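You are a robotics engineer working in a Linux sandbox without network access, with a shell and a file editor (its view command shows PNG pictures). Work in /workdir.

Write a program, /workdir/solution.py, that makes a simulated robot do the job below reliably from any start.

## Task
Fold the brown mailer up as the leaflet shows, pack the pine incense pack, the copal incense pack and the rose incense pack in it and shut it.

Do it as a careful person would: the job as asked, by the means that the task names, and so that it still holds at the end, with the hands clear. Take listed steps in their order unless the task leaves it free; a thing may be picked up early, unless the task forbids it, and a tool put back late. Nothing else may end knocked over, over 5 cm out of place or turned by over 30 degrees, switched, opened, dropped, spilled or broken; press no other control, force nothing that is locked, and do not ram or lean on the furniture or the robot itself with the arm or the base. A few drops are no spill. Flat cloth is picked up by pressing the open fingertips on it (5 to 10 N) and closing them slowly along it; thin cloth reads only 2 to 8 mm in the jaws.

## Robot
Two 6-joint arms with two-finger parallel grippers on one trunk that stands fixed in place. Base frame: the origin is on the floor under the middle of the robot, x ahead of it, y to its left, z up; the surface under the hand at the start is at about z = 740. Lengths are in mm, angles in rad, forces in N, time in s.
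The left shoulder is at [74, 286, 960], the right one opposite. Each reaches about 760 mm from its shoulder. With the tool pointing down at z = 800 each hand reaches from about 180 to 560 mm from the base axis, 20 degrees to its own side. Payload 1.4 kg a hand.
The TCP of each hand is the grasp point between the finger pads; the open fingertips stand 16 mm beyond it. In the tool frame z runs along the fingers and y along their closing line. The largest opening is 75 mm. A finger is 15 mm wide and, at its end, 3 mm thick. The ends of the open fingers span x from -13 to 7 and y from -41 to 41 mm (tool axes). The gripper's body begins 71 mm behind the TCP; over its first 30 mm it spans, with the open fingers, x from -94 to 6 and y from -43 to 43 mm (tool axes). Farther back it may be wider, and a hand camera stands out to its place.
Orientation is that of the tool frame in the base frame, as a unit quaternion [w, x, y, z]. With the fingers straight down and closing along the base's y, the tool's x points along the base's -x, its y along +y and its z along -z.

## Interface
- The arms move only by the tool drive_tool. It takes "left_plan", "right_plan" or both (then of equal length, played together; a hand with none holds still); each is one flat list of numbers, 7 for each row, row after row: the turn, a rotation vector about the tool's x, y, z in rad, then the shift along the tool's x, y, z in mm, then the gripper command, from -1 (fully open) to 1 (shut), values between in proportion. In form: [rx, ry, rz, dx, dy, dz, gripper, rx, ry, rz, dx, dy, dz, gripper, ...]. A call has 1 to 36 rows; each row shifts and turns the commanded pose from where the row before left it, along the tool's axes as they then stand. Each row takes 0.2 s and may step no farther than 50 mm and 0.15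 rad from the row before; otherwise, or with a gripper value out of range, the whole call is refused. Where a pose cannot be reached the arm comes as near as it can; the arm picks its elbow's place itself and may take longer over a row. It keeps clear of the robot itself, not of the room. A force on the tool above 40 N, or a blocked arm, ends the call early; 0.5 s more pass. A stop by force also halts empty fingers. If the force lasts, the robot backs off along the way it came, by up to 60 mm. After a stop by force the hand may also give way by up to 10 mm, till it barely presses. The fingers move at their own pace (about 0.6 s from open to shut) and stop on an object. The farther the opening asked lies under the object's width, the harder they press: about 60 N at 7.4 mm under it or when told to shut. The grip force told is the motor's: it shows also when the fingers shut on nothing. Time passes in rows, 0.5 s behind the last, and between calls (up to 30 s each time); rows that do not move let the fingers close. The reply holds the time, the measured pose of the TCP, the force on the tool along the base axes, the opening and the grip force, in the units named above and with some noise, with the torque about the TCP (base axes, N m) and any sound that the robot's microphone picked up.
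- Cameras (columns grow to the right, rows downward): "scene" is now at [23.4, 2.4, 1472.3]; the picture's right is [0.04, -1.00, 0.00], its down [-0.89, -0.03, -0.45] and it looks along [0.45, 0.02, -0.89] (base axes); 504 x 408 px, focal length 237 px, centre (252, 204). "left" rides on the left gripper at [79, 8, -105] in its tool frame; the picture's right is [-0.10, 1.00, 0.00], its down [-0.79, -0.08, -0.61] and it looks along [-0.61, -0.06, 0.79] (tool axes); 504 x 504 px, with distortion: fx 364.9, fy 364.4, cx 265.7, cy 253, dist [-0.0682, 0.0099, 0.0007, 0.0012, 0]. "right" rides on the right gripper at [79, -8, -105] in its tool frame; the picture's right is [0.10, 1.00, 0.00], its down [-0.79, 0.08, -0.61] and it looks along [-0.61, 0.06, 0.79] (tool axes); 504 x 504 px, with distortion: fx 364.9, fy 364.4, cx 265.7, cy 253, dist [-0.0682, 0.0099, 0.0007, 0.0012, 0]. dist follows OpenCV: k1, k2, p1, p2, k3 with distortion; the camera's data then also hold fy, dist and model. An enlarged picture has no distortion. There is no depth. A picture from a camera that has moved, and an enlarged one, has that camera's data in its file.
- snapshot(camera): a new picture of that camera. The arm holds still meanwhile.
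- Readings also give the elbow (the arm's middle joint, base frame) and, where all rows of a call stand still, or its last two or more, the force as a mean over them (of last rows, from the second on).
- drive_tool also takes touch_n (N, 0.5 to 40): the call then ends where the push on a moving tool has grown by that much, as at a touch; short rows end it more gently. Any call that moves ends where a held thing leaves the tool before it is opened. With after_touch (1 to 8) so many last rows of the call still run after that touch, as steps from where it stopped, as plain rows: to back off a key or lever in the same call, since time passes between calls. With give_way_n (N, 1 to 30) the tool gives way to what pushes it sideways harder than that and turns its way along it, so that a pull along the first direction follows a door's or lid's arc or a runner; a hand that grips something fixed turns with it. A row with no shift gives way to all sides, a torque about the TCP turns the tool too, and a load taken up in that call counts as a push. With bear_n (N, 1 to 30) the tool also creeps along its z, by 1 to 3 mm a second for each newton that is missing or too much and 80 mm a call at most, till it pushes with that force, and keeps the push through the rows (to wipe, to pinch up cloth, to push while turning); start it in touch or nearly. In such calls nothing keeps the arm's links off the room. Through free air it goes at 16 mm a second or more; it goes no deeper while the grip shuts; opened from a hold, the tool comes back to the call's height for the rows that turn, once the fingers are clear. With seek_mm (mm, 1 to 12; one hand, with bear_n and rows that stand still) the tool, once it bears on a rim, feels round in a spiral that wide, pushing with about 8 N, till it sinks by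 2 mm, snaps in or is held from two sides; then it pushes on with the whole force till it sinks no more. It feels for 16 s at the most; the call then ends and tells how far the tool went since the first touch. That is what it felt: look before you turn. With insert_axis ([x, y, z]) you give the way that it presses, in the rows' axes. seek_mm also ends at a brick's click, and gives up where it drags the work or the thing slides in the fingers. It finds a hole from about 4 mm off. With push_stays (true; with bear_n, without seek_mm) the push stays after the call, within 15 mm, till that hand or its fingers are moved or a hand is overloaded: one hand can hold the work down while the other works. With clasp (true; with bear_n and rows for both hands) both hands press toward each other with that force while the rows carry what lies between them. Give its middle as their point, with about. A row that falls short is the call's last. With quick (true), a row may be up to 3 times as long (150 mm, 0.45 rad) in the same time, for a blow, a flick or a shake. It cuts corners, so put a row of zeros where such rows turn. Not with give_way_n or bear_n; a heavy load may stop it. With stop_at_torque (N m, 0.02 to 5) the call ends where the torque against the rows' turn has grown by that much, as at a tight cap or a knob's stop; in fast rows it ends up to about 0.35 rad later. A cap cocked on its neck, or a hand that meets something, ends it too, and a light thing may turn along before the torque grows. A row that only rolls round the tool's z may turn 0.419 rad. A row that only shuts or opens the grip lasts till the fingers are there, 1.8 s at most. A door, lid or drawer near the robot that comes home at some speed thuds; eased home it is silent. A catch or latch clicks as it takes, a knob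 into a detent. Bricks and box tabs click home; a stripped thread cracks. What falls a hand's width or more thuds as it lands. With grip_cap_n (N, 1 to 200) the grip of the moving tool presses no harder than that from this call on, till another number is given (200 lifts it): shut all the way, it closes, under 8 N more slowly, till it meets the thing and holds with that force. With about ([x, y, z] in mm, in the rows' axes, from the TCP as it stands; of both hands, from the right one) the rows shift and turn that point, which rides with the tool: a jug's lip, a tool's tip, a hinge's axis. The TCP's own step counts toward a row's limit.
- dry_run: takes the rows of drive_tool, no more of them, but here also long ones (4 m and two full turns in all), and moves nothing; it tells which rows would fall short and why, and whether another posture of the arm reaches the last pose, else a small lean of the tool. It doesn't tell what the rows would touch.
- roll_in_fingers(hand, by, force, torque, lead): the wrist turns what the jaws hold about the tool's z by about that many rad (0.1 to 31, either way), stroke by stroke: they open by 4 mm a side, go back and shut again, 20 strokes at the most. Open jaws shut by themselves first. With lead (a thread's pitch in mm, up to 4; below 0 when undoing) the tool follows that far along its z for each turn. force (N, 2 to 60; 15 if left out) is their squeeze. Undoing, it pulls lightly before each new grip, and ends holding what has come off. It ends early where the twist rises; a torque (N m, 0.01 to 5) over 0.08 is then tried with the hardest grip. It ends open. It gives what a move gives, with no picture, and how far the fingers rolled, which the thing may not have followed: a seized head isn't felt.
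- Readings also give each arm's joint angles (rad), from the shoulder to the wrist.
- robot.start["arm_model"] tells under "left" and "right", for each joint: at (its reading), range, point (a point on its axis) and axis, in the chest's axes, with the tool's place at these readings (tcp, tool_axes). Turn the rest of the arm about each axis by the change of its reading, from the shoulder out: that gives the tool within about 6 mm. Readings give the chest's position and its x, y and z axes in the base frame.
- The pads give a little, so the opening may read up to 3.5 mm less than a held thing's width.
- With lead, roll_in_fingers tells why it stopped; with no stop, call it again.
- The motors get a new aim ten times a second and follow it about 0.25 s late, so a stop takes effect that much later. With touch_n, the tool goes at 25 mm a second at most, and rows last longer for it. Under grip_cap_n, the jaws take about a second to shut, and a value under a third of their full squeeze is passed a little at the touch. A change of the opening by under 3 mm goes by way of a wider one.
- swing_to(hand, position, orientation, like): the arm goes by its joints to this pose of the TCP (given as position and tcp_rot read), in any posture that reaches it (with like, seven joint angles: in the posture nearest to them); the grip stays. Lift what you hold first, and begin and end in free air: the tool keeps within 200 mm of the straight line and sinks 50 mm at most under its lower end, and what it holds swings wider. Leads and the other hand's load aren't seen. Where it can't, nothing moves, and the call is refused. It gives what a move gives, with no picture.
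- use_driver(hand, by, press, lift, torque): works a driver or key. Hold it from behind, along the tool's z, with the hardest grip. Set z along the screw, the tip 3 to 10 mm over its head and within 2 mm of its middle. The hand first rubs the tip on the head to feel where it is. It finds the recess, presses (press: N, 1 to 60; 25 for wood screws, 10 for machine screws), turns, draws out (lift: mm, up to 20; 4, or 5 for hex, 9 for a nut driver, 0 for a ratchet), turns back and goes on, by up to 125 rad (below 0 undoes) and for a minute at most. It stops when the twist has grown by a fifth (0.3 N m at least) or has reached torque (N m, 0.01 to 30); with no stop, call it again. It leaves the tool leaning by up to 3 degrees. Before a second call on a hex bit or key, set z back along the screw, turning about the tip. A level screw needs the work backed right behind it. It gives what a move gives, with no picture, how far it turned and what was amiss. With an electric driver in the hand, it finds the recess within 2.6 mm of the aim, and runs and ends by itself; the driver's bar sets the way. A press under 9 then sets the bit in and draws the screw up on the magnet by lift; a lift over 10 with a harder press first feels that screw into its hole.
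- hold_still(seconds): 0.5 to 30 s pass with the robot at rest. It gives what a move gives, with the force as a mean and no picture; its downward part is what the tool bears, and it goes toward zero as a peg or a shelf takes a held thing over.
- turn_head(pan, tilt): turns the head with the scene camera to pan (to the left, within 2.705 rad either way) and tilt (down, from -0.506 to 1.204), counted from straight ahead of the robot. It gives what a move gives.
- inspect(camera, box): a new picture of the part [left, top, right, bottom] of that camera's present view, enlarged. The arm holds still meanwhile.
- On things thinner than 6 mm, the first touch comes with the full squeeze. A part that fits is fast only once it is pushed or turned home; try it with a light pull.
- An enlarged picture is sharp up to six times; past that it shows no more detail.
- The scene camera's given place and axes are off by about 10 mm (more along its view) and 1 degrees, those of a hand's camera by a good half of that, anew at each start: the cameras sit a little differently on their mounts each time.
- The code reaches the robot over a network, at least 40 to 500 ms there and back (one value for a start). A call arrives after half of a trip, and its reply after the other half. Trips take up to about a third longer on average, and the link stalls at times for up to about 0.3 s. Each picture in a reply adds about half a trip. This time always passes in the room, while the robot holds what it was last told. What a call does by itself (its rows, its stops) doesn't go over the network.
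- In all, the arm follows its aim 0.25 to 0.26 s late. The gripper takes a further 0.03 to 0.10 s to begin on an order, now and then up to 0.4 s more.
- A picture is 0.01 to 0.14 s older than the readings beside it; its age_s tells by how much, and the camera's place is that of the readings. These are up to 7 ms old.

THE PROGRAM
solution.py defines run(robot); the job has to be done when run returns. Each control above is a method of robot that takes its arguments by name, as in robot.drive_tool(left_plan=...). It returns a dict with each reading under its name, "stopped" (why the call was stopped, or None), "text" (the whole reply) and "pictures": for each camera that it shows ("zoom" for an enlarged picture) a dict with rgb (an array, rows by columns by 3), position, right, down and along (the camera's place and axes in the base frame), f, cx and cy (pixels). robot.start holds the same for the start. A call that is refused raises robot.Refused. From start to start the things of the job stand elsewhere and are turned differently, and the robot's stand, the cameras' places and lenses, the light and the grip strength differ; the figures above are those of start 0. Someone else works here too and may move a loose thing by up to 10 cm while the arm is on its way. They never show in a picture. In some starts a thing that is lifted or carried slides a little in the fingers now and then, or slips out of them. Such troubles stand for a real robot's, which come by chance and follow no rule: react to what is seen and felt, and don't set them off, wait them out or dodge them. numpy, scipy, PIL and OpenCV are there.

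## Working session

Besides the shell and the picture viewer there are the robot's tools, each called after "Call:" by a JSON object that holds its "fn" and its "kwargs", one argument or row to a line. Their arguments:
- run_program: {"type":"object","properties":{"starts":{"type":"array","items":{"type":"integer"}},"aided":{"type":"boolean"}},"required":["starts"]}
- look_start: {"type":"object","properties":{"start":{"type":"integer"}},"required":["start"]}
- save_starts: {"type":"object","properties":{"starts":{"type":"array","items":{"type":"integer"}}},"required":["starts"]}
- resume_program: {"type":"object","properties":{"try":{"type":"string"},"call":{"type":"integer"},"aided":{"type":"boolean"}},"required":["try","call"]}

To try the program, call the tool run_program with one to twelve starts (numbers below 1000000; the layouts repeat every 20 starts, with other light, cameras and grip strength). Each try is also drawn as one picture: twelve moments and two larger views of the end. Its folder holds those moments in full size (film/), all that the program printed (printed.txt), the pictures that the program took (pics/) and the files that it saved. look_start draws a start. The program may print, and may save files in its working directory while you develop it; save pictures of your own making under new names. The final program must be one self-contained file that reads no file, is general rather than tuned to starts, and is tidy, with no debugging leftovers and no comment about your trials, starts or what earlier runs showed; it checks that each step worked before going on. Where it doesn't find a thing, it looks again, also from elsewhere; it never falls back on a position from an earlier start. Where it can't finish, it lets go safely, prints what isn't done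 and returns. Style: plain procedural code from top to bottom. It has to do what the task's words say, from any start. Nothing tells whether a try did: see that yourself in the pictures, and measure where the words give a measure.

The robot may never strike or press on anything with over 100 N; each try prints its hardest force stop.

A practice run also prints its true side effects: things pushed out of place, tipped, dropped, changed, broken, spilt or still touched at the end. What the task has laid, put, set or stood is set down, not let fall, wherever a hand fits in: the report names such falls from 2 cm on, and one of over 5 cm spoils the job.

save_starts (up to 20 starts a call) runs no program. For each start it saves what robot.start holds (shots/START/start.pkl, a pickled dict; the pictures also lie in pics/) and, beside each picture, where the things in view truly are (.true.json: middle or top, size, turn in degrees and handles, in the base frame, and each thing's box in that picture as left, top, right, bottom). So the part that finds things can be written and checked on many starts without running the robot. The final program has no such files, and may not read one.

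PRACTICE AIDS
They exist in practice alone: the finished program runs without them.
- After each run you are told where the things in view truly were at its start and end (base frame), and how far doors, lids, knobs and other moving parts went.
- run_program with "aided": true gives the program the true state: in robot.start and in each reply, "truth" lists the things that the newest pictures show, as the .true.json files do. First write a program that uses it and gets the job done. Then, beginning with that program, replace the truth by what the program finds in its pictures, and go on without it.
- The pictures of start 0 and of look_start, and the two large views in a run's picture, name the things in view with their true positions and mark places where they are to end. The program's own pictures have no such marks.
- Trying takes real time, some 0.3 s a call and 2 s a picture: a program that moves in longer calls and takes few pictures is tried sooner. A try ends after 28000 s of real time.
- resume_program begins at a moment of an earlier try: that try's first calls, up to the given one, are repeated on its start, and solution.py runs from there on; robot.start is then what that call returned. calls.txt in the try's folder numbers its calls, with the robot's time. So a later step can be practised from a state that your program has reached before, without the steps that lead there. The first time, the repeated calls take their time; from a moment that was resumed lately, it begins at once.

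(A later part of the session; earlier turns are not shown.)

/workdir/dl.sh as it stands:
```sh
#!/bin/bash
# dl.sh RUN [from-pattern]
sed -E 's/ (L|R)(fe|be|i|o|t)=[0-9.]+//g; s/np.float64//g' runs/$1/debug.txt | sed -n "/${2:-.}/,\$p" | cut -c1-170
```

View /workdir/runs/077_start148/film.png

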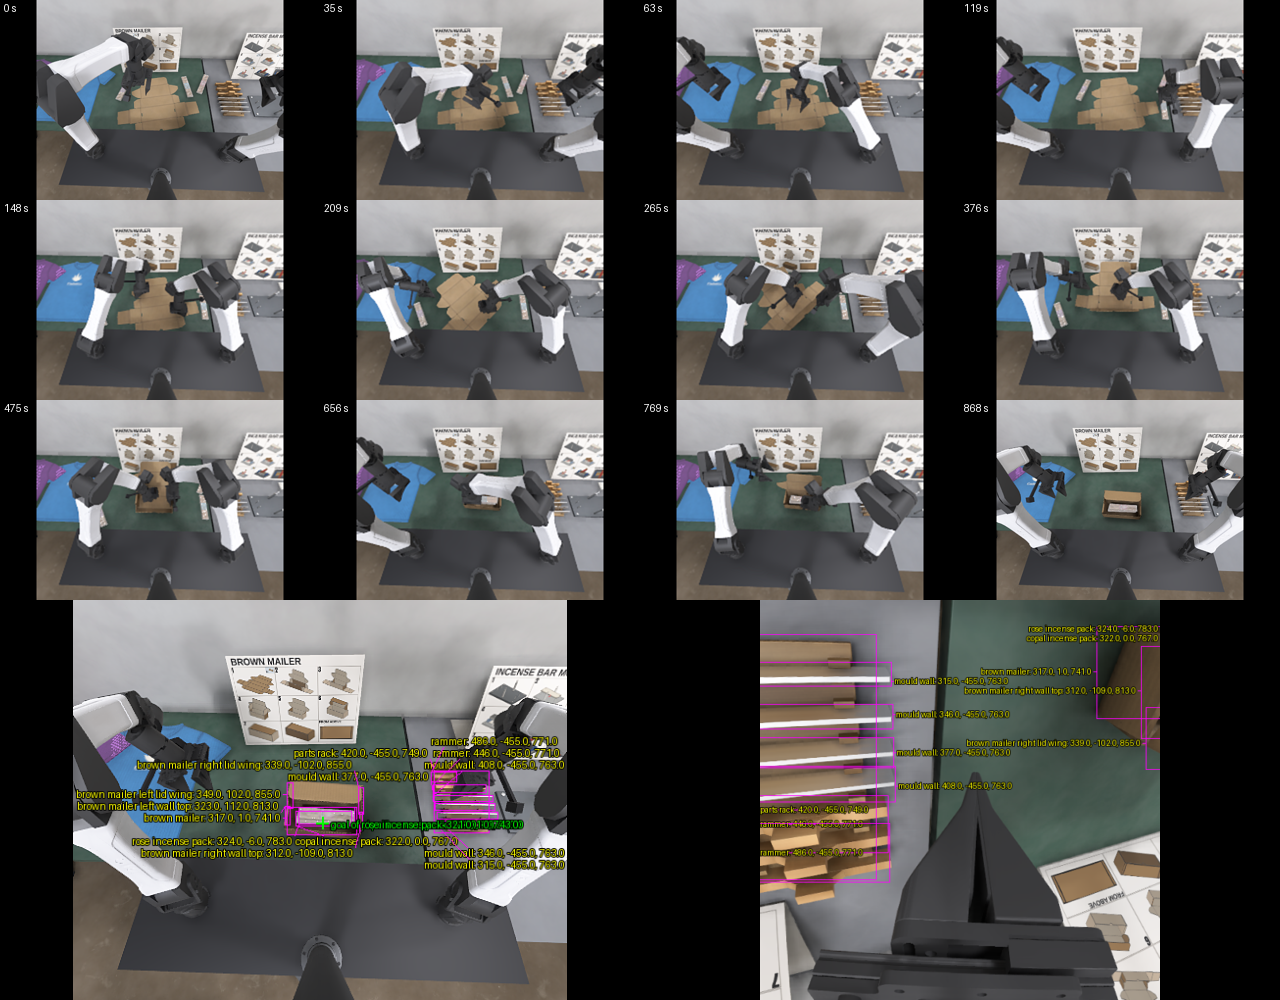

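```bash
cd /workdir && for s in 127 140 141 143 145 146 152 159; do echo "#### $s"; ./dl.sh 077_start$s "== folding the tuck" | grep -v "^   true\|^   tuck\|upright\|  top " | sed -E 's/ \| [0-9]+ -?[0-9]+ 74[0-9] yaw -?[0-9]+ tilt 0//; s/   cradle //; s/ +/ /g; s/TUCK/T/' | cut -c1-110 | head -32; done
```

```text
#### 127
== folding the tuck flap 832s call 415
 live B=89.7 F=81.8 Lw=93.4 LID=1.2 Rw=93.4
 locate [-0.8 0.6 -0. ] {'tuck': 69, 'back': 91, 'lid': 0} missed 0.000
== lowering the lid 878s call 437
(8, 66) [8.1 0.4 4.4] 66.0 B=89.6 F=81.8 Lw=93.4 LID=7.0 Rw=93.4 T=63.6
(14, 82) [8.4 0.7 8.9] 66.0 B=89.7 F=81.7 Lw=94.2 LID=11.8 Rw=93.4 T=77.4
(17, 98) [ 4.7 -0.1 7.8] 66.0 B=91.1 F=81.7 Lw=104.2 LID=14.3 Rw=93.4 T=92.8
(20, 116) [0.8 0.9 7.2] 48.4 B=91.1 F=81.6 Lw=104.5 LID=15.1 Rw=93.4 T=112.1
(27, 119) [-0. -0.9 4.7] 49.1 B=91.1 F=81.5 Lw=105.0 LID=22.3 Rw=93.3 T=114.4
(36, 120) [ 0. -1.3 9.5] 48.6 B=91.1 F=81.5 Lw=105.0 LID=28.3 Rw=93.3 T=114.4
(45, 120) [-1.6 -1.4 8.5] 49.7 B=91.1 F=81.4 Lw=102.5 LID=37.8 Rw=93.3 T=114.4
(53, 119) [-2.4 -1.5 3.4] 49.0 B=91.1 F=81.4 Lw=94.9 LID=49.9 Rw=93.3 T=113.8
(60, 116) [-4.3 -1.1 -2. ] 46.0 B=91.1 F=81.2 Lw=93.4 LID=62.3 Rw=93.3 T=107.6
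 lid 63 [-4.9 -1.5 -4.5] B=91.1 F=78.8 Lw=93.4 LID=68.0 Rw=93.3 T=99.2
 lid 70 [-0.4 -1.7 -0.6] B=90.9 F=78.7 Lw=93.4 LID=68.2 Rw=93.3 T=98.9
 lid 84 [-0.3 -1.8 -8.6] B=90.9 F=78.6 Lw=93.4 LID=92.0 T=87.3
 lid 90 [ 0.4 -0.8 -4.8] B=90.9 F=78.6 Lw=93.4 LID=92.0 T=87.3
 live B=90.9 F=78.6 Lw=93.4 LID=92.0 T=87.3
 locate [-0. -0.3 0.3] {'back': 90, 'lid': 88} missed 0.002
== front {'front': (78.0), 'lid': (93.0)} 917s call 459
 front [-47.6 -45.9 53.1] [-10.3 54.8 69.9] F=89.3 Lw=93.4 LID=91.8 Rw=93.3 T=87.8
 live F=85.3 Lw=93.4 LID=91.8 T=87.7
 locate [ 0.1 -0.1 0.2] {'back': 90, 'lid': 87} missed 0.001
== front {'front': (83.0), 'lid': (93.0)} 961s call 480
 front [-46.9 -44.9 53.7] [-11.8 55.9 70. ] F=89.3 Lw=93.4 LID=91.8 Rw=93.3 T=87.8
 live F=85.3 Lw=93.4 LID=91.8 T=87.7
 locate [0.7 0.7 0.5] {'back': 90, 'lid': 87} missed 0.001
== front {'front': (84.0), 'lid': (93.0)} 1006s call 501
#### 140
== folding the tuck flap 827s call 485
 live B=91.0 F=82.0 Lw=93.0 LID=1.4 Rw=90.5
 locate [ 0.9 0.6 -0.9] {'tuck': 46, 'back': 92, 'lid': 1} missed 0.001
== lowering the lid 869s call 507
(8, 66) [ 4.4 -0.8 3.8] 65.9 B=91.0 F=82.0 Lw=93.0 LID=7.4 Rw=90.5 T=61.7
(14, 82) [ 2.7 -0.5 6.6] 65.9 B=91.1 F=81.9 Lw=93.0 LID=12.8 Rw=90.5 T=77.1 | 372 4 743 yaw -96 tilt 1
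(17, 98) [-0.3 -0.3 5.8] 65.9 B=91.1 F=81.9 Lw=93.0 LID=18.4 Rw=100.8 T=90.0
(20, 116) [-6.3 0.6 3.3] 47.9 B=91.1 F=81.9 Lw=93.0 LID=22.8 Rw=101.8 T=106.8
(27, 119) [-5. 1.2 -0.5] 47.2 B=91.1 F=81.8 Lw=93.0 LID=29.6 Rw=103.6 T=113.8
(36, 120) [-4.2 1.6 1.7] 47.9 B=91.1 F=81.8 Lw=92.9 LID=36.9 Rw=102.7 T=114.4
(45, 120) [-3.8 1.9 -1.2] 48.5 B=91.1 F=81.7 Lw=92.9 LID=46.8 Rw=90.6 T=116.2
(53, 119) [-5.9 1.8 -1.9] 48.7 B=91.1 F=81.7 Lw=92.9 LID=56.5 Rw=90.6 T=111.7
(60, 116) [-3.7 1.4 -2.4] 45.8 B=91.1 F=81.7 Lw=92.9 LID=62.8 Rw=90.6 T=108.5
 lid 63 [-2.8 1.9 -1.3] B=91.1 F=79.5 Lw=92.9 LID=64.4 Rw=90.6 T=100.3
 lid 70 [5.6 0.8 2.3] B=90.7 F=79.3 Lw=92.9 LID=62.6 Rw=90.6 T=99.8
 lid 84 [ 5. 2. -7.3] B=90.7 F=79.3 LID=92.2 Rw=90.6 T=87.1
 lid 90 [ 6. 1.1 -3.4] B=90.7 F=79.3 LID=92.2 Rw=90.6 T=87.1
 live B=90.7 F=79.3 LID=92.2 Rw=90.6 T=87.1
 locate [ 2.2 -0.2 -0.3] {'back': 90, 'lid': 87} missed 0.002
== front {'front': (79.0), 'lid': (93.0)} 900s call 528
 front [-48.2 -45.5 54.8] [-12.4 52.5 70.6] F=89.3 Lw=92.9 LID=91.8 Rw=90.6 T=87.8
 live F=86.8 Lw=92.9 LID=91.8 T=87.7
 locate [ 0. -0.2 0.2] {'back': 90, 'lid': 87} missed 0.002
== front {'front': (86.0), 'lid': (93.0)} 940s call 549
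#### 141
== folding the tuck flap 730s call 428
 live B=89.4 F=82.6 Lw=90.8 LID=1.2 Rw=91.4
 locate [-2.1 0.1 -0.4] {'tuck': 66, 'back': 90, 'lid': 0} missed 0.000
== lowering the lid 770s call 450
(8, 66) [ 8.3 -0.4 2.1] 66.0 B=89.3 F=82.5 Lw=90.7 LID=8.0 Rw=91.3 T=64.2
(14, 82) [5. 0. 7.] 66.0 B=90.3 F=82.4 Lw=94.2 LID=12.5 Rw=91.3 T=76.8 | 384 1 742 yaw -94 tilt 1
(17, 98) [ 2.2 -0.2 6.8] 66.0 B=91.1 F=82.3 Lw=108.9 LID=15.8 Rw=91.3 T=91.0
(20, 116) [-0.3 -0.5 4.7] 48.2 B=91.1 F=82.2 Lw=109.3 LID=16.9 Rw=91.3 T=111.3
(27, 119) [-4.1 -2.2 0.5] 47.0 B=91.1 F=81.9 Lw=108.1 LID=31.1 Rw=91.3 T=110.2
(36, 120) [-1. -2.8 0.9] 47.5 B=91.1 F=81.8 Lw=90.8 LID=36.4 Rw=91.3 T=116.0
(45, 120) [ 0.3 -2.4 1.5] 48.5 B=91.1 F=81.7 Lw=90.8 LID=43.2 Rw=91.3 T=118.0
(53, 119) [-1.6 -3.3 0.9] 48.5 B=91.1 F=81.6 Lw=90.8 LID=52.3 Rw=91.3 T=114.0
(60, 116) [-1.4 -2. -1.8] 45.5 B=91.1 F=81.6 Lw=90.8 LID=60.1 Rw=91.3 T=113.0
 lid 63 [-2. -2.1 0.3] B=91.1 F=79.0 Lw=90.8 LID=60.5 Rw=91.3 T=99.9
 lid 70 [ 6.3 -1.6 3.3] B=91.0 F=78.9 Lw=90.8 LID=58.0 Rw=91.3 T=99.4
 lid 84 [ 4.8 -1.2 1.3] B=91.0 F=78.8 Lw=90.8 LID=76.6 Rw=91.3 T=96.6
 lid 90 [ 5.1 -1.9 -5.3] B=91.0 F=78.8 Lw=90.8 LID=91.9 Rw=91.3 T=87.4
 live B=91.0 F=78.8 Lw=90.8 LID=91.9 T=87.4
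 locate [ 0.5 -0.7 -0.2] {'back': 90, 'lid': 88} missed 0.001
== front {'front': (78.0), 'lid': (94.0)} 803s call 471
 front [-44.2 -46.3 53. ] [-12.1 55. 69.6] F=89.3 Lw=90.7 LID=91.8 Rw=91.3 T=87.8
 live B=91.1 F=82.3 Lw=90.7 LID=91.8 T=87.7
 locate [2.4 0.5 2.1] {'back': 90, 'lid': 87} missed 0.001
== front {'front': (81.0), 'lid': (93.0)} 841s call 492
 front [-47.7 -45.4 53.2] [-11.5 54.9 69.9] F=89.3 Lw=90.7 LID=91.8 Rw=91.3 T=87.8
 live F=81.7 Lw=90.7 LID=91.8 T=87.6
 locate [0.1 0.1 0.2] {'back': 90, 'lid': 87} missed 0.001
== front {'front': (81.0), 'lid': (93.0)} 879s call 513
 front [-46.8 -44.8 55.3] [-11.8 55.2 69.9] F=89.3 Lw=90.7 LID=91.8 Rw=91.3 T=87.8
 live B=91.1 F=82.1 Lw=90.7 LID=91.8 T=87.6
 locate [1. 0.1 0.6] {'back': 90, 'lid': 87} missed 0.001
== front {'front': (81.0), 'lid': (93.0)} 917s call 534
#### 143
== folding the tuck flap 896s call 440
 live B=91.0 F=81.9 Lw=93.9 LID=1.3 Rw=92.7
 locate [-1.1 0.9 0.2] {'tuck': 48, 'back': 92, 'lid': 1} missed 0.000
== lowering the lid 944s call 462
(8, 66) [ 7.1 -0.3 6.4] 66.0 B=91.0 F=81.9 Lw=93.9 LID=6.0 Rw=92.7 T=60.5
(14, 82) [ 5.8 -0.3 10.8] 66.0 B=91.0 F=81.8 Lw=96.3 LID=11.4 Rw=92.7 T=73.9 | 360 9 742 yaw -93 tilt 1
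(17, 98) [ 3. -0.3 9.2] 66.0 B=91.1 F=81.8 Lw=104.3 LID=14.9 Rw=92.7 T=90.6
(20, 116) [-1. 0.3 7.6] 48.0 B=91.1 F=81.7 Lw=104.3 LID=15.7 Rw=92.7 T=110.5
(27, 119) [-0.7 -0.3 5.6] 48.5 B=91.1 F=81.7 Lw=104.6 LID=23.0 Rw=92.7 T=114.4
(36, 120) [-1.8 -0.6 7.1] 49.0 B=91.1 F=81.7 Lw=104.6 LID=30.6 Rw=92.7 T=114.4
(45, 120) [-3.3 -0.9 2.3] 48.7 B=91.1 F=81.6 Lw=93.9 LID=47.7 Rw=92.7 T=108.1
(53, 119) [-6.5 -1. -1.8] 49.0 B=91.1 F=80.7 Lw=93.9 LID=60.1 Rw=92.7 T=101.6
(60, 116) [-5.3 -0.4 -5.4] 46.3 B=91.1 F=79.4 Lw=93.8 LID=68.0 Rw=92.7 T=100.4
 lid 63 [-4.1 -0.8 -3.7] B=91.1 F=79.4 Lw=93.8 LID=67.9 Rw=92.7 T=99.7
 lid 70 [ 3.3 -0.1 -0.1] B=90.9 F=79.3 Lw=93.8 LID=66.1 Rw=92.7 T=99.7
 lid 84 [ 3.9 -0.2 -5.5] B=90.9 F=79.3 Lw=93.8 LID=87.5 Rw=92.7 T=90.7
 lid 90 [ 4.4 -0.1 -4.7] B=90.9 F=79.3 Lw=93.8 LID=92.0 T=87.3
 live B=90.9 F=79.3 Lw=93.8 LID=92.0 T=87.3
 locate [ 3.4 -0.5 0.4] {'back': 91, 'lid': 87} missed 0.002
== front {'front': (78.0), 'lid': (94.0)} 982s call 482
 front [-48.7 -43.6 58.1] [-13.5 55.8 70.9] F=89.3 Lw=93.8 LID=91.8 Rw=92.6 T=87.8
 live F=84.8 Lw=93.8 LID=91.8 T=87.7
 locate [-0. -0.1 0.2] {'back': 90, 'lid': 87} missed 0.003
== front {'front': (83.0), 'lid': (94.0)} 1027s call 503
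 front [-48.8 -43.4 59.2] [-13.7 55.3 70.9] F=89.3 Lw=93.8 LID=91.8 Rw=92.6 T=87.8
 live F=84.5 Lw=93.8 LID=91.8 T=87.7
 locate [ 0.4 -0. 0.3] {'back': 90, 'lid': 86} missed 0.002
== front {'front': (84.0), 'lid': (94.0)} 1072s call 524
#### 145
== folding the tuck flap 827s call 444
 live B=91.0 F=82.3 Lw=92.8 LID=1.3 Rw=93.7
 locate [-0.7 0. -0.6] {'tuck': 46, 'back': 93, 'lid': 0} missed 0.000
== lowering the lid 872s call 466
(8, 66) [ 7. -1.7 4.3] 66.1 B=91.0 F=82.3 Lw=92.8 LID=7.3 Rw=93.7 T=60.1
(14, 82) [ 5.4 -1.3 8.3] 66.1 B=91.1 F=82.2 Lw=94.5 LID=12.5 Rw=93.7 T=74.6 | 380 -6 742 yaw -96 tilt 1
(17, 98) [ 3.2 -2.7 8.1] 66.1 B=91.1 F=82.2 Lw=106.3 LID=17.1 Rw=93.7 T=89.4
(20, 116) [-2.6 -2.6 5.3] 47.6 B=91.1 F=82.2 Lw=106.8 LID=18.8 Rw=93.7 T=109.7
(27, 119) [-2.3 -3.6 2.7] 47.6 B=91.1 F=82.1 Lw=107.4 LID=25.7 Rw=93.7 T=114.5
(36, 120) [-2.3 -3.7 5.5] 47.9 B=91.1 F=82.1 Lw=107.3 LID=32.5 Rw=93.7 T=114.5
(45, 120) [-4.2 -3.6 -0.4] 48.7 B=91.1 F=82.0 Lw=92.8 LID=46.6 Rw=93.7 T=114.6
(53, 119) [-6.4 -4.1 -2.1] 48.7 B=91.1 F=82.0 Lw=92.7 LID=57.7 Rw=93.7 T=109.5
(60, 116) [-5.7 -2.6 -4. ] 48.7 B=91.1 F=82.0 Lw=92.7 LID=63.5 Rw=93.6 T=107.0
 lid 63 [-3.6 -2.8 -2.5] B=91.1 F=79.9 Lw=92.7 LID=64.6 Rw=93.6 T=100.6
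 lid 70 [ 3.7 -2.1 0.3] B=90.9 F=79.8 Lw=92.7 LID=63.2 Rw=93.6 T=100.4
 lid 84 [ 2.3 -1.9 -7.9] B=90.9 F=79.7 Lw=92.7 LID=92.0 T=87.3
 lid 90 [ 4. -1.6 -4.3] B=90.9 F=79.7 Lw=92.7 LID=92.0 T=87.3
 live B=90.9 F=79.7 Lw=92.7 LID=92.0 T=87.3
 locate [-1.8 0.3 0.6] {'back': 90, 'lid': 87} missed 0.000
== front {'front': (79.0), 'lid': (93.0)} 907s call 486
 front [-47.9 -45.1 53. ] [-16.7 49.6 69.7] F=89.3 Lw=92.7 LID=91.8 Rw=93.6 T=87.8
 live F=86.7 Lw=92.7 LID=91.8 T=87.7
 locate [-0.2 0.1 0.2] {'back': 90, 'lid': 87} missed 0.000
== front {'front': (86.0), 'lid': (93.0)} 950s call 507
#### 146
== folding the tuck flap 932s call 471
 live B=90.8 F=82.6 Lw=93.0 LID=1.3 Rw=93.2
 locate [ 1.4 0.2 -0.2] {'tuck': 47, 'back': 92, 'lid': 1} missed 0.000
== lowering the lid 978s call 493
(8, 66) [7.4 0.6 4.9] 66.1 B=90.8 F=82.5 Lw=93.0 LID=6.8 Rw=93.2 T=60.2
(14, 82) [7.4 2.2 9.3] 66.1 B=90.8 F=82.5 Lw=93.8 LID=11.4 Rw=93.2 T=75.1
(17, 98) [1.8 1.5 6.8] 66.1 B=91.1 F=82.4 Lw=107.4 LID=14.7 Rw=93.2 T=92.3
(20, 116) [0.2 1.6 5.3] 48.2 B=91.1 F=82.3 Lw=107.8 LID=15.5 Rw=93.2 T=112.4
(27, 119) [-0.7 0.6 4.2] 49.0 B=91.1 F=82.2 Lw=108.0 LID=22.9 Rw=93.2 T=114.5
(36, 120) [-4.6 -0.4 -0.2] 48.1 B=91.0 F=82.1 Lw=93.3 LID=40.7 Rw=93.1 T=109.0
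(45, 120) [-5.3 -0.7 -4.4] 49.1 B=91.1 F=82.0 Lw=93.0 LID=53.5 Rw=93.1 T=107.7
(53, 119) [-6.2 -0.8 -5.6] 48.8 B=91.1 F=81.9 Lw=93.0 LID=62.9 Rw=93.1 T=103.7
(60, 116) [-3.7 0.1 -5.2] 45.5 B=91.1 F=78.9 Lw=93.0 LID=67.8 Rw=93.1 T=99.4
 lid 63 [-3.4 0.5 -3.7] B=91.1 F=78.9 Lw=93.0 LID=67.8 Rw=93.1 T=99.3
 lid 70 [ 4. 1.2 -0.6] B=91.0 F=78.8 Lw=93.0 LID=66.9 Rw=93.1 T=99.3
 lid 84 [ 3.4 1.2 -6.9] B=91.0 F=78.8 Lw=93.0 LID=89.2 Rw=93.1 T=89.5
 lid 90 [ 5. 1.7 -5.7] B=91.0 F=78.8 Lw=93.0 LID=91.9 T=87.4
 live B=91.0 F=78.8 Lw=93.0 LID=91.9 T=87.5
 locate [ 7.8 -0.1 0.4] {'back': 91, 'lid': 87} missed 0.002
== front {'front': (78.0), 'lid': (94.0)} 1015s call 514
 front [-47. -50.4 49.8] [-9.8 56.3 69.7] B=91.1 F=78.9 Lw=92.9 LID=91.8 T=87.5
 live B=91.1 F=78.9 Lw=92.9 LID=91.8 T=87.5
 locate [6.8 0.7 5.1] {'back': 91, 'lid': 87} missed 0.002
== front {'front': (78.0), 'lid': (94.0)} 1060s call 535
 front [-49.4 -48.9 51.1] [-9.4 56.5 69.4] B=91.1 F=79.2 Lw=92.9 LID=91.8 T=87.5
 live B=91.1 F=79.3 Lw=92.9 LID=91.8 T=87.5
 locate [5.5 1. 4.4] {'back': 91, 'lid': 86} missed 0.003
== front {'front': (78.0), 'lid': (94.0)} 1104s call 556
 front [-54.7 -47.3 49.6] [-9.9 56.6 69.3] B=91.1 F=79.6 Lw=92.9 LID=91.8 T=87.6
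 live B=91.1 F=79.7 Lw=92.9 LID=91.8 T=87.5
 locate [ 1.5 -1.1 1.4] {'back': 90, 'lid': 86} missed 0.002
== front {'front': (79.0), 'lid': (93.0)} 1147s call 577
#### 152
== folding the tuck flap 757s call 460
 live B=90.2 F=82.4 Lw=92.1 LID=1.3 Rw=93.3
 locate [-0.8 0.6 -0.6] {'tuck': 47, 'back': 91, 'lid': 0} missed 0.000
== lowering the lid 798s call 482
(8, 66) [ 5.8 -0.1 5.7] 66.1 B=90.2 F=82.3 Lw=92.1 LID=7.0 Rw=93.3 T=61.3
(14, 82) [ 1.5 -0.5 8.1] 66.1 B=90.7 F=82.3 Lw=92.1 LID=12.0 Rw=93.3 T=76.2 | 370 -3 743 yaw -96 tilt 2
(17, 98) [-0.1 -0.1 8.4] 66.1 B=91.1 F=82.3 Lw=100.5 LID=16.3 Rw=93.3 T=88.6
(20, 116) [-2.6 -0.4 8.8] 47.8 B=91.1 F=82.3 Lw=100.9 LID=17.7 Rw=93.3 T=106.6
(27, 119) [-2.8 -0.5 3.3] 47.5 B=91.1 F=82.2 Lw=106.1 LID=25.6 Rw=93.3 T=114.0
(36, 120) [-2.1 -1.5 4.2] 48.1 B=91.1 F=82.2 Lw=106.4 LID=33.8 Rw=93.3 T=114.4
(45, 120) [-3.1 -1.6 2.5] 48.7 B=91.1 F=82.2 Lw=99.0 LID=44.4 Rw=93.3 T=114.5
(53, 119) [-6.6 -1.8 -1.1] 48.6 B=91.1 F=82.1 Lw=92.1 LID=56.8 Rw=93.3 T=109.0
(60, 116) [-6.9 -1.5 -5.8] 44.2 B=91.1 F=79.7 Lw=92.1 LID=69.2 Rw=93.3 T=101.2
 lid 63 [-7.2 -0.7 -4.6] B=91.1 F=79.7 Lw=92.1 LID=69.4 Rw=93.3 T=99.5
 lid 70 [ 0. -0.2 -1.2] B=90.8 F=79.6 Lw=92.1 LID=67.9 Rw=93.3 T=99.6
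 lid 84 [-0.6 0.1 -7.4] B=90.9 F=79.6 Lw=92.1 LID=91.5 Rw=93.3 T=87.8
 lid 90 [ 1.6 0.1 -4.3] B=90.9 F=79.6 Lw=92.1 LID=92.1 Rw=93.3 T=87.3
 live B=90.9 F=79.6 Lw=92.1 LID=92.0 T=87.3
 locate [-2. 0.1 0.5] {'back': 90, 'lid': 87} missed 0.000
== front {'front': (79.0), 'lid': (94.0)} 833s call 505
 front [-47.7 -43.5 53.7] [-10.9 55.3 70.5] F=89.3 Lw=92.1 LID=91.8 Rw=93.2 T=87.8
 live B=91.1 F=86.6 Lw=92.1 LID=91.8 T=87.8
 locate [-0.4 -0.3 0.2] {'back': 90, 'lid': 87} missed 0.001
== front {'front': (86.0), 'lid': (93.0)} 872s call 526
#### 159
== folding the tuck flap 778s call 449
 live B=90.2 F=81.9 Lw=92.9 LID=1.2 Rw=93.3
 locate [ 0. 0.4 -0.5] {'tuck': 77, 'back': 92, 'lid': 0} missed 0.000
== lowering the lid 820s call 471
(8, 66) [ 6.6 -1.3 3.3] 66.2 B=90.2 F=81.9 Lw=92.9 LID=7.1 Rw=93.3 T=63.0
(14, 82) [ 5.6 -1.5 8.5] 66.2 B=90.2 F=81.8 Lw=93.9 LID=11.9 Rw=93.3 T=75.7 | 381 -6 742 yaw -96 tilt 1
(17, 98) [ 2. -2.1 7.6] 66.2 B=91.1 Lw=105.2 LID=15.8 Rw=93.3 T=89.6
(20, 116) [-1.8 -1.4 5.7] 48.2 B=91.1 F=81.7 Lw=105.5 LID=16.9 Rw=93.3 T=109.8
(27, 119) [-2.9 -2.7 0.2] 50.2 B=91.1 F=81.6 Lw=106.0 LID=25.9 Rw=93.3 T=114.3
(36, 120) [-3.9 -3.4 -1.8] 47.8 B=90.9 F=81.6 Lw=93.1 LID=42.3 Rw=93.3 T=109.7
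(45, 120) [-5. -3.7 -2.2] 49.2 B=91.1 F=81.5 Lw=93.0 LID=51.7 Rw=93.3 T=106.8
(53, 119) [-6.2 -3.5 -5.2] 46.4 B=91.1 F=79.1 Lw=93.0 LID=63.5 Rw=93.3 T=104.3
(60, 116) [-5.8 -2.4 -4.1] 45.4 B=91.1 F=79.0 Lw=93.0 LID=66.6 Rw=93.3 T=99.6
 lid 63 [-4.7 -2.5 -2.7] B=91.1 F=78.9 Lw=93.0 LID=67.0 Rw=93.3 T=99.4
 lid 70 [ 3.8 -1. -0.2] B=90.9 F=78.8 Lw=93.0 LID=66.4 Rw=93.3 T=99.3
 lid 84 [ 3.3 -0.8 -6.1] B=90.9 F=78.7 Lw=93.0 LID=88.1 Rw=93.3 T=90.3
 lid 90 [ 4.2 -0.7 -5.4] B=90.9 F=78.7 Lw=93.0 LID=92.0 Rw=93.3 T=87.3
 live B=90.9 F=78.7 Lw=93.0 LID=92.0 T=87.3
 locate [ 4. -0.6 -0.1] {'back': 90, 'lid': 87} missed 0.002
== front {'front': (79.0), 'lid': (93.0)} 854s call 492
 front [-45.2 -44. 54.6] [-12.8 54.5 68.9] F=89.3 Lw=92.9 LID=91.8 Rw=93.3 T=87.8
 live B=91.1 F=83.3 Lw=92.9 LID=91.8 T=87.7
 locate [ 1.8 -0.4 1.3] {'back': 90, 'lid': 87} missed 0.002
== front {'front': (83.0), 'lid': (93.0)} 895s call 513
 front [-46.4 -42.7 55. ] [-13.5 55.4 68.9] F=89.3 Lw=92.9 LID=91.8 Rw=93.2 T=87.8
 live F=85.1 Lw=92.9 LID=91.8 T=87.7
 locate [0.9 0.3 0.7] {'back': 90, 'lid': 87} missed 0.001
== front {'front': (83.0), 'lid': (93.0)} 934s call 534
```

```bash
cd /workdir && python3 lg.py 077_start146 1015 1050 | sed -E 's/ (L|R)(fe|be|i|o|w)=[0-9.]+//g' | cut -c1-230; python3 lg.py 077_start140 900 925 | sed -E 's/ (L|R)(fe|be|i|o|w)=[0-9.]+//g' | cut -c1-230; cat src/e_track.py
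```

```text
1015.4 | l n18 [-64 340 160] miss [ 1 -3 1] rot [-0 -1 -0] F [-2 -2 -2] gap 0 | r n18 [ -33 -339 160] miss [-1 1 -3] rot [-0 1 1] F [-2 1 0] gap 75 Lt=79.9 Rt=79.8 | 392 1 741 yaw -91 tilt 0
1021.0 | l n12 [ -2 50 122] miss [-1 2 0] rot [ 0 -0 0] F [-2 2 0] gap 0 B=91.0 F=78.8 Lt=79.9 LID=91.9 TUCK=87.5 | 392 1 741 yaw -91 tilt 0
1022.2 | l n2 [-2 50 88] miss [ 0 -0 4] rot [ 0 -1 0] F [1 0 1] gap 0 B=91.0 F=78.8 Lt=79.9 LID=91.9 TUCK=87.5 | 392 1 741 yaw -91 tilt 0
1023.2 | l n1 [-2 50 88] miss [ 0 -0 2] rot [ 0 -1 0] F [0 0 0] gap 0 B=91.0 F=78.8 Lt=79.9 LID=91.9 TUCK=87.5 | 392 1 741 yaw -91 tilt 0
1025.2 | l n6 [-2 50 80] miss [-2 6 -8] rot [2 0 0] F [ 1 -0 20] gap 0 B=91.0 F=78.8 Lt=79.9 LID=91.9 TUCK=87.5 | 392 1 741 yaw -91 tilt 0
1029.3 | r n16 [-80 -40 100] miss [-2 2 2] rot [ 1 1 -0] F [0 1 0] gap 0 B=91.0 F=78.7 Lt=79.9 LID=91.9 TUCK=87.4 | 392 1 741 yaw -91 tilt 0
1030.5 | r n2 [-76 -40 56] miss [1 2 5] rot [ 0 0 -0] F [-1 -2 3] gap 0 B=91.0 F=78.7 Lt=79.9 LID=91.9 TUCK=87.4 | 392 1 741 yaw -91 tilt 0
1031.5 | r n1 [-76 -40 56] miss [ 0 1 -1] rot [ 0 1 -0] F [-1 -1 2] gap 0 B=91.0 F=78.7 Lt=79.9 LID=91.9 TUCK=87.4 | 392 1 741 yaw -91 tilt 0
1034.1 | l n9 [-2 50 80] miss [ -8  6 -10] rot [ 2 1 -0] F [ 6 1 19] gap 0 | r n9 [-51 -40 56] miss [ 4 -10 -6] rot [-1 1 -2] F [-5 -2 -1] gap 0 B=91.1 F=78.9 Lt=79.9 LID=91.8 TUCK=87.5 | 400 1 741 yaw -86 tilt 0
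1036.3 | l n7 [-2 50 80] miss [-2 5 -9] rot [2 0 0] F [-1 1 18] gap 0 | r n7 [-58 -40 56] miss [-0 -0 -5] rot [ 0 1 -0] F [ 0 -0 2] gap 0 B=91.1 F=78.9 Lt=79.9 LID=91.8 TUCK=87.5 | 400 1 741 yaw -86 tilt 0
1037.8 | r n3 [-85 -40 110] miss [-3 -2 -7] rot [-0 1 -0] F [ 0 1 -3] gap 0 B=91.1 F=78.9 Lt=79.9 LID=91.8 TUCK=87.5 | 400 1 741 yaw -86 tilt 0
1040.0 | l n7 [ -2 50 130] miss [-2 -0 -5] rot [0 0 0] F [ 2 -1 -2] gap 0 B=91.1 F=78.9 Lt=79.9 LID=91.8 TUCK=87.5 | 400 1 741 yaw -86 tilt 0
1042.0 | l n6 [ -8 108 90] miss [-1 -1 1] rot [-0 0 -0] F [ 4 -2 1] gap 0 F=78.9 Lt=79.9 LID=91.8 Rt=79.7 TUCK=87.5 | 400 1 741 yaw -86 tilt 0
1043.0 | l n1 [ -8 108 90] miss [-0 0 0] rot [-0 0 0] F [-4 3 -0] gap 0 F=78.9 Lt=79.9 LID=91.8 Rt=79.7 TUCK=87.5 | 400 1 741 yaw -86 tilt 0
1045.6 | l n9 [ -8 108 74] miss [-5 2 -3] rot [ 0 1 -0] F [-1 0 25] gap 0 B=91.0 F=78.9 Lt=82.7 LID=91.8 TUCK=87.5 | 400 1 741 yaw -86 tilt 0
1047.6 | l n6 [-38 228 114] miss [ 2 -2 -1] rot [ 0 0 -0] F [ 2 -2 0] gap 0 F=78.9 Lt=82.2 LID=91.8 Rt=79.7 TUCK=87.5 | 400 1 741 yaw -86 tilt 0
1049.6 | r n6 [ -8 -108  90] miss [-1 -0 -2] rot [0 0 0] F [-5 -4 1] gap 0 B=91.0 F=78.9 Lt=82.2 LID=91.8 Rt=79.7 TUCK=87.5 | 400 1 741 yaw -86 tilt 0
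900.1 | l n15 [-76 334 160] miss [ 2 0 -2] rot [ 0 0 -1] F [ 2 1 -1] gap 75 | r n15 [  1 -342 160] miss [-2 2 0] rot [-0 -0 0] F [2 0 0] gap 0 Lt=78.9 Rt=79.8 | 375 4 741 yaw -96 tilt 0
905.2 | l n15 [ -2 50 122] miss [-1 0 -1] rot [-0 0 0] F [-6 3 -0] gap 0 B=90.7 F=79.3 Lt=78.9 LID=92.2 Rt=79.8 TUCK=87.1 | 375 4 741 yaw -96 tilt 0
906.2 | l n2 [-2 50 88] miss [-1 1 1] rot [-0 0 -0] F [ 1 -1 1] gap 0 B=90.7 F=79.3 Lt=78.9 LID=92.2 TUCK=87.1 | 375 4 741 yaw -96 tilt 0
907.0 | l n1 [-2 50 88] miss [-1 -0 -1] rot [-0 0 -0] F [-2 1 0] gap 0 B=90.7 F=79.3 Lt=78.9 LID=92.2 TUCK=87.1 | 375 4 741 yaw -96 tilt 0
908.8 | l n6 [-2 50 80] miss [-5 3 -8] rot [ 1 1 -0] F [-2 1 20] gap 0 B=90.7 F=79.3 Lt=78.9 LID=92.2 TUCK=87.1 | 375 4 741 yaw -96 tilt 0
912.5 | r n16 [-80 -40 100] miss [-1 1 1] rot [ 1 1 -0] F [-1 -2 2] gap 0 B=90.7 F=79.2 Lt=78.8 LID=92.2 TUCK=87.1 | 375 4 741 yaw -96 tilt 0
913.5 | r n2 [-76 -40 56] miss [-3 1 1] rot [ 1 0 -0] F [-0 1 1] gap 0 B=90.7 F=79.2 Lt=78.8 LID=92.2 TUCK=87.1 | 375 4 741 yaw -96 tilt 0
914.3 | r n1 [-76 -40 56] miss [-0 1 0] rot [ 0 0 -0] F [-1 1 1] gap 0 B=90.7 F=79.2 Lt=78.8 LID=92.2 TUCK=87.1 | 375 4 741 yaw -96 tilt 0
916.7 | l n9 [-2 50 80] miss [-10  2 -9] rot [ 1 2 -1] F [ 7 -1 21] gap 0 | r n9 [-51 -40 56] miss [ 3 -5 -1] rot [-1 -0 -1] F [-9 -1 2] gap 0 F=89.3 Lt=78.8 LID=91.8 TUCK=87.8 | 375 4 741 yaw -96 tilt 0
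918.7 | l n7 [-2 50 80] miss [-5 3 -8] rot [ 1 2 -0] F [-2 1 20] gap 0 | r n7 [-58 -40 56] miss [ 0 -1 -2] rot [-1 0 -0] F [ 1 -1 -1] gap 0 F=88.8 Lt=78.8 LID=91.8 TUCK=87.8 | 375 4 741 yaw -96 tilt 0
919.9 | r n3 [-85 -40 110] miss [ 0 -2 -5] rot [-1 0 -0] F [ 1 -1 -2] gap 0 B=91.1 F=87.1 Lt=78.8 LID=91.8 TUCK=87.7 | 375 4 741 yaw -96 tilt 0
921.9 | l n7 [ -2 50 130] miss [-1 0 -7] rot [ 0 1 -0] F [ 0 0 -2] gap 0 F=86.8 Lt=78.8 LID=91.8 Rt=79.7 TUCK=87.7 | 375 4 741 yaw -96 tilt 0
923.9 | l n6 [ -8 108 90] miss [-1 -0 -5] rot [-0 1 -1] F [ 4 -3 -0] gap 0 F=86.8 Lt=78.8 LID=91.8 Rt=79.7 TUCK=87.7 | 375 4 741 yaw -96 tilt 0
924.7 | l n1 [ -8 108 90] miss [-1 -1 -3] rot [-0 1 -0] F [-1 1 0] gap 0 F=86.8 Lt=78.8 LID=91.8 Rt=79.7 TUCK=87.7 | 375 4 741 yaw -96 tilt 0


# ---------------------------------------------------------------- following the mailer as it is folded

def rim_points(step=6.0):
    """For each panel, flat points along its outline (which runs clockwise) and their outward directions."""
    rims = {}
    for name, (_, _, _, outline) in PANELS.items():
        corners, points, outward = np.array(outline, float), [], []
        for a, b in zip(corners, np.roll(corners, -1, 0)):
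            length = np.linalg.norm(b - a)
            tx, ty = (b - a) / length
            for s in np.arange(4, length - 3.9, step):
                points.append((*(a + vec(tx, ty) * s), CARD / 2))
                outward.append((-ty, tx, 0))
        rims[name] = np.array(points), np.array(outward)
    return rims


RIMS = rim_points()


def shadow_of(view, box, folds):
    """The pixels that the mailer covers."""
    mask = np.zeros(view["light"].shape, np.uint8)
    for name, (R, t) in placings(folds).items():
        outline = np.array(PANELS[name][3])
        for z in (0, CARD):
            corners = project(view, in_room(box, np.c_[outline, np.full(len(outline), z)] @ R.T + t))
            cv2.fillPoly(mask, [np.round(16 * corners).astype(np.int32)], 1, shift=4)
    return mask


def skyline_edges(view, box, folds, reach):
    """Where the mailer's outline meets the table in a picture: for each panel its flat points, their pixels and normals."""
    mask, kinds, edges = (shadow_of(view, box, folds) | view["hidden"]).astype(np.float32), card_map(view), {}
    steps = np.arange(-reach - 5, reach + 5.1, 0.5)
    for name, (R, t) in placings(folds).items():
        flat, outward = RIMS[name]

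        def pixels(points):
            return project(view, in_room(box, points @ R.T + t))

        at = pixels(flat)
        along = unit(pixels(flat + np.cross((0, 0, 1), outward)) - at + 1e-9)
        across = pixels(flat + outward) - at
        across = unit(across - along * (across * along).sum(1, keepdims=True) + 1e-9)
        flat = flat + np.sign(((pixels(flat + (0, 0, 1)) - at) * across).sum(1))[:, None] * (0, 0, CARD / 2)
        at = pixels(flat)
        line = at[:, None] + across[:, None] * steps[None, :, None]
        red, kind = sample(view["red"], line), sample(kinds, line, 0)
        fits = np.where((kind[:, 3:-17] > 0.5) & (kind[:, 20:] < -0.5), np.nan_to_num(red[:, 8:-12] - red[:, 12:-8]), 0)
        found = (fits.max(1) > 0.08) & (sum(sample(mask, at + k * across, 1) for k in (3, 6, 9)) < 0.3)
        edges[name] = flat[found], (at + across * steps[10:-10][fits.argmax(1), None])[found], across[found]
    return edges


def skyline_misses(view, box, folds, edges):
    return np.concatenate([edge_misses(view, box, (edges[name][0] @ R.T + t, *edges[name][1:]))
                           for name, (R, t) in placings(folds).items()])


def arms_in(rig, view):
    """The pixels that the arms and their plate cover."""
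    plate = project(view, np.array([(x, y, 852) for x, y in ((172, -450), (172, 450), (40, 450), (40, -450))], float))
    mask = cv2.fillPoly(np.zeros(view["light"].shape, np.uint8), [plate.astype(np.int32)], 1)
    for hand in SIDE:
        tip, R = tip_pose(rig, hand)
        links = links_at(hand, joints_for(hand, tip - R @ TIP, R))
        joints = [t + L @ point for (L, t), point in zip(links, JOINT_POINT)][1:]
        parts = [(a, b, 52) for a, b in zip(joints, joints[1:] + [tip + R @ (-44, 0, -110)])]
        parts += [(tip + R @ (0, y, -8), tip + R @ (x, y, -90), 16) for x in (0, -40, -80) for y in np.linspace(-0.5, 0.5, 3) * rig["goal"][hand][2]]
        for a, b, radius in parts + [(tip + R @ (0, 0, -140), tip + R @ (85, 0, -129), 26)]:
            for point in np.linspace(a, b, 9):
                size = radius * view["f"][0] / max((point - view["p"]) @ view["R"][:, 2], 100)
                cv2.circle(mask, tuple(int(x) for x in project(view, point)), int(size), 1, -1)
    return mask > 0


def card_or_not(view):
    """+1 where a pixel is card, -1 where it is surely something else, 0 where it is too dark to tell or hidden."""
    return np.where(card_map(view) > 0, 1, np.where(view["light"] > 4.2, -1, card_map(view))) * ~view["hidden"]


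def search_mailer(view, box, folds):
    """Rough place of the partly folded mailer when it isn't where it was thought to be."""
    kinds, tries = cv2.resize(card_or_not(view).astype(np.float32), None, fx=0.25, fy=0.25, interpolation=cv2.INTER_AREA), []
    for spin in range(-48, 49, 6):
        shape = cv2.resize(shadow_of(view, box + (0, 0, spin), folds).astype(np.float32), kinds.shape[::-1], interpolation=cv2.INTER_AREA)
        _, best, _, corner = cv2.minMaxLoc(cv2.matchTemplate(np.pad(kinds, 32), shape, cv2.TM_CCORR))
        middle = project(view, in_room(box, (0, 0, 30))) + 4 * (np.array(corner) - 32)
        tries.append((best, (*on_plane(view, middle, TABLE + 30)[0, :2], box[2] + spin)))
    return vec(*max(tries)[1])


def fit_mailer(view, box, folds, unsure):
    """The mailer's place and the folds that best explain a picture, and the share of their outline that isn't card."""
    kinds = card_or_not(view)
    hollow = project(view, in_room(box, [(u, v, z) for u in (-40, 44) for v in (-104, 104) for z in (0, 56)]))
    hollow = cv2.fillConvexPoly(np.zeros(kinds.shape, np.uint8), cv2.convexHull(hollow.astype(np.int32)), 1) > 0
    kinds[hollow & (view["red"] > -0.29)] = 1
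    names = list(unsure) + [name for name in folds if name not in unsure and name != "floor"]
    start = np.r_[box, [folds[name] for name in names]]
    spread = np.r_[100, 100, 100, [15] * len(unsure), [2] * (len(names) - len(unsure))]

    def state(x):
        return x[:3], dict(folds, **dict(zip(names, x[3:])))

    def overlap(x):
        return kinds[shadow_of(view, *state(x)) > 0].sum() - 1.5 * abs(x - start).sum() - 3 * (((x - start) / spread) ** 2).sum()

    def search(x, order):
        for scale in (1, 0.5, 0.25):
            for k in order:
                tries = np.arange(-3, 4) * (8, 8, 3)[k] if k < 3 else np.arange(-3, 4) * 12 if scale < 1 else np.r_[0, np.arange(-6, 115, 12) - x[k]]
                x = max((x + np.eye(len(x))[k] * scale * move for move in tries), key=overlap)
        return x

    def refine(x):
        for reach in (16, 8, 3):
            edges, before = skyline_edges(view, *state(x), reach), np.where(spread > 2, x, start)
            x = least_squares(lambda x: np.r_[skyline_misses(view, *state(x[1:]), edges) + x[0], (x[1:] - before) / spread, 3 * x[0]],
                              np.r_[0, x], loss="soft_l1", f_scale=reach / 6, max_nfev=6).x[1:]
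        return x

    hinges = list(range(3, 3 + len(unsure)))
    x = max(refine(search(start, hinges)), refine(search(start, [0, 1, 2] + hinges)), key=overlap)
    x = max(x, refine(search(x, hinges + [0, 1, 2])), key=overlap)
    inside = cv2.erode(shadow_of(view, *state(x)), np.ones((5, 5), np.uint8)) > 0
    return *state(x), (kinds[inside] < 0).mean()


def locate(rig, *unsure):
    """Measure the place of the partly folded mailer anew, and the folds named."""
    for half_width in (310, 420):
        view = look_down(rig, in_room(rig["box"], (30, 0, 40)), half_width)
        view["hidden"] = arms_in(rig, view)
        start = rig["box"] if half_width == 310 else search_mailer(view, rig["box"], rig["folds"])
        box, folds, missed = fit_mailer(view, start, rig["folds"], unsure)
        DEBUG("   locate", box - rig["box"], {name: round(folds[name]) for name in (*unsure, "back", "lid")}, "missed %.3f" % missed); KEEP(rig, view, unsure)
        if missed < 0.025:
            break
    if missed > 0.045:
        raise Failed("the mailer isn't seen in the shape that it should have")
    rig["box"], rig["view"] = box, view
    rig["folds"].update({name: folds[name] for name in (*unsure, "back", "lid")})


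def lid_in(view, box):
    """The folds of lid and front wall, by the shade past the lid's ridge and by the wall's corrugated rim.

    None if the rim is hidden, as it is unless the tuck flap is behind it."""
    def along_edge(name, x, angles):
        flat = np.array([(x, v, 0) for v in (*range(-85, -15), *range(15, 85))], float)
        return np.array([sample(view["light"], project(view, in_room(box, on_panel(dict(FLAT, **{"back": 90, name: a}), name, flat))), 0)
                         for a in angles])

    rims = along_edge("front", -118.5, range(68, 94))
    rough = np.median(abs(rims[:, 2:] - rims[:, :-2]), 1)
    level = np.percentile(along_edge("lid", 210.6, range(48, 96)), 70, 1)
    if rough.max() > 6 * np.median(rough):
        return {"front": 67.0 + rough.argmax(), "lid": 49.0 + np.r_[level[:-3] - level[3:] > 0.14, True].argmax()}
```

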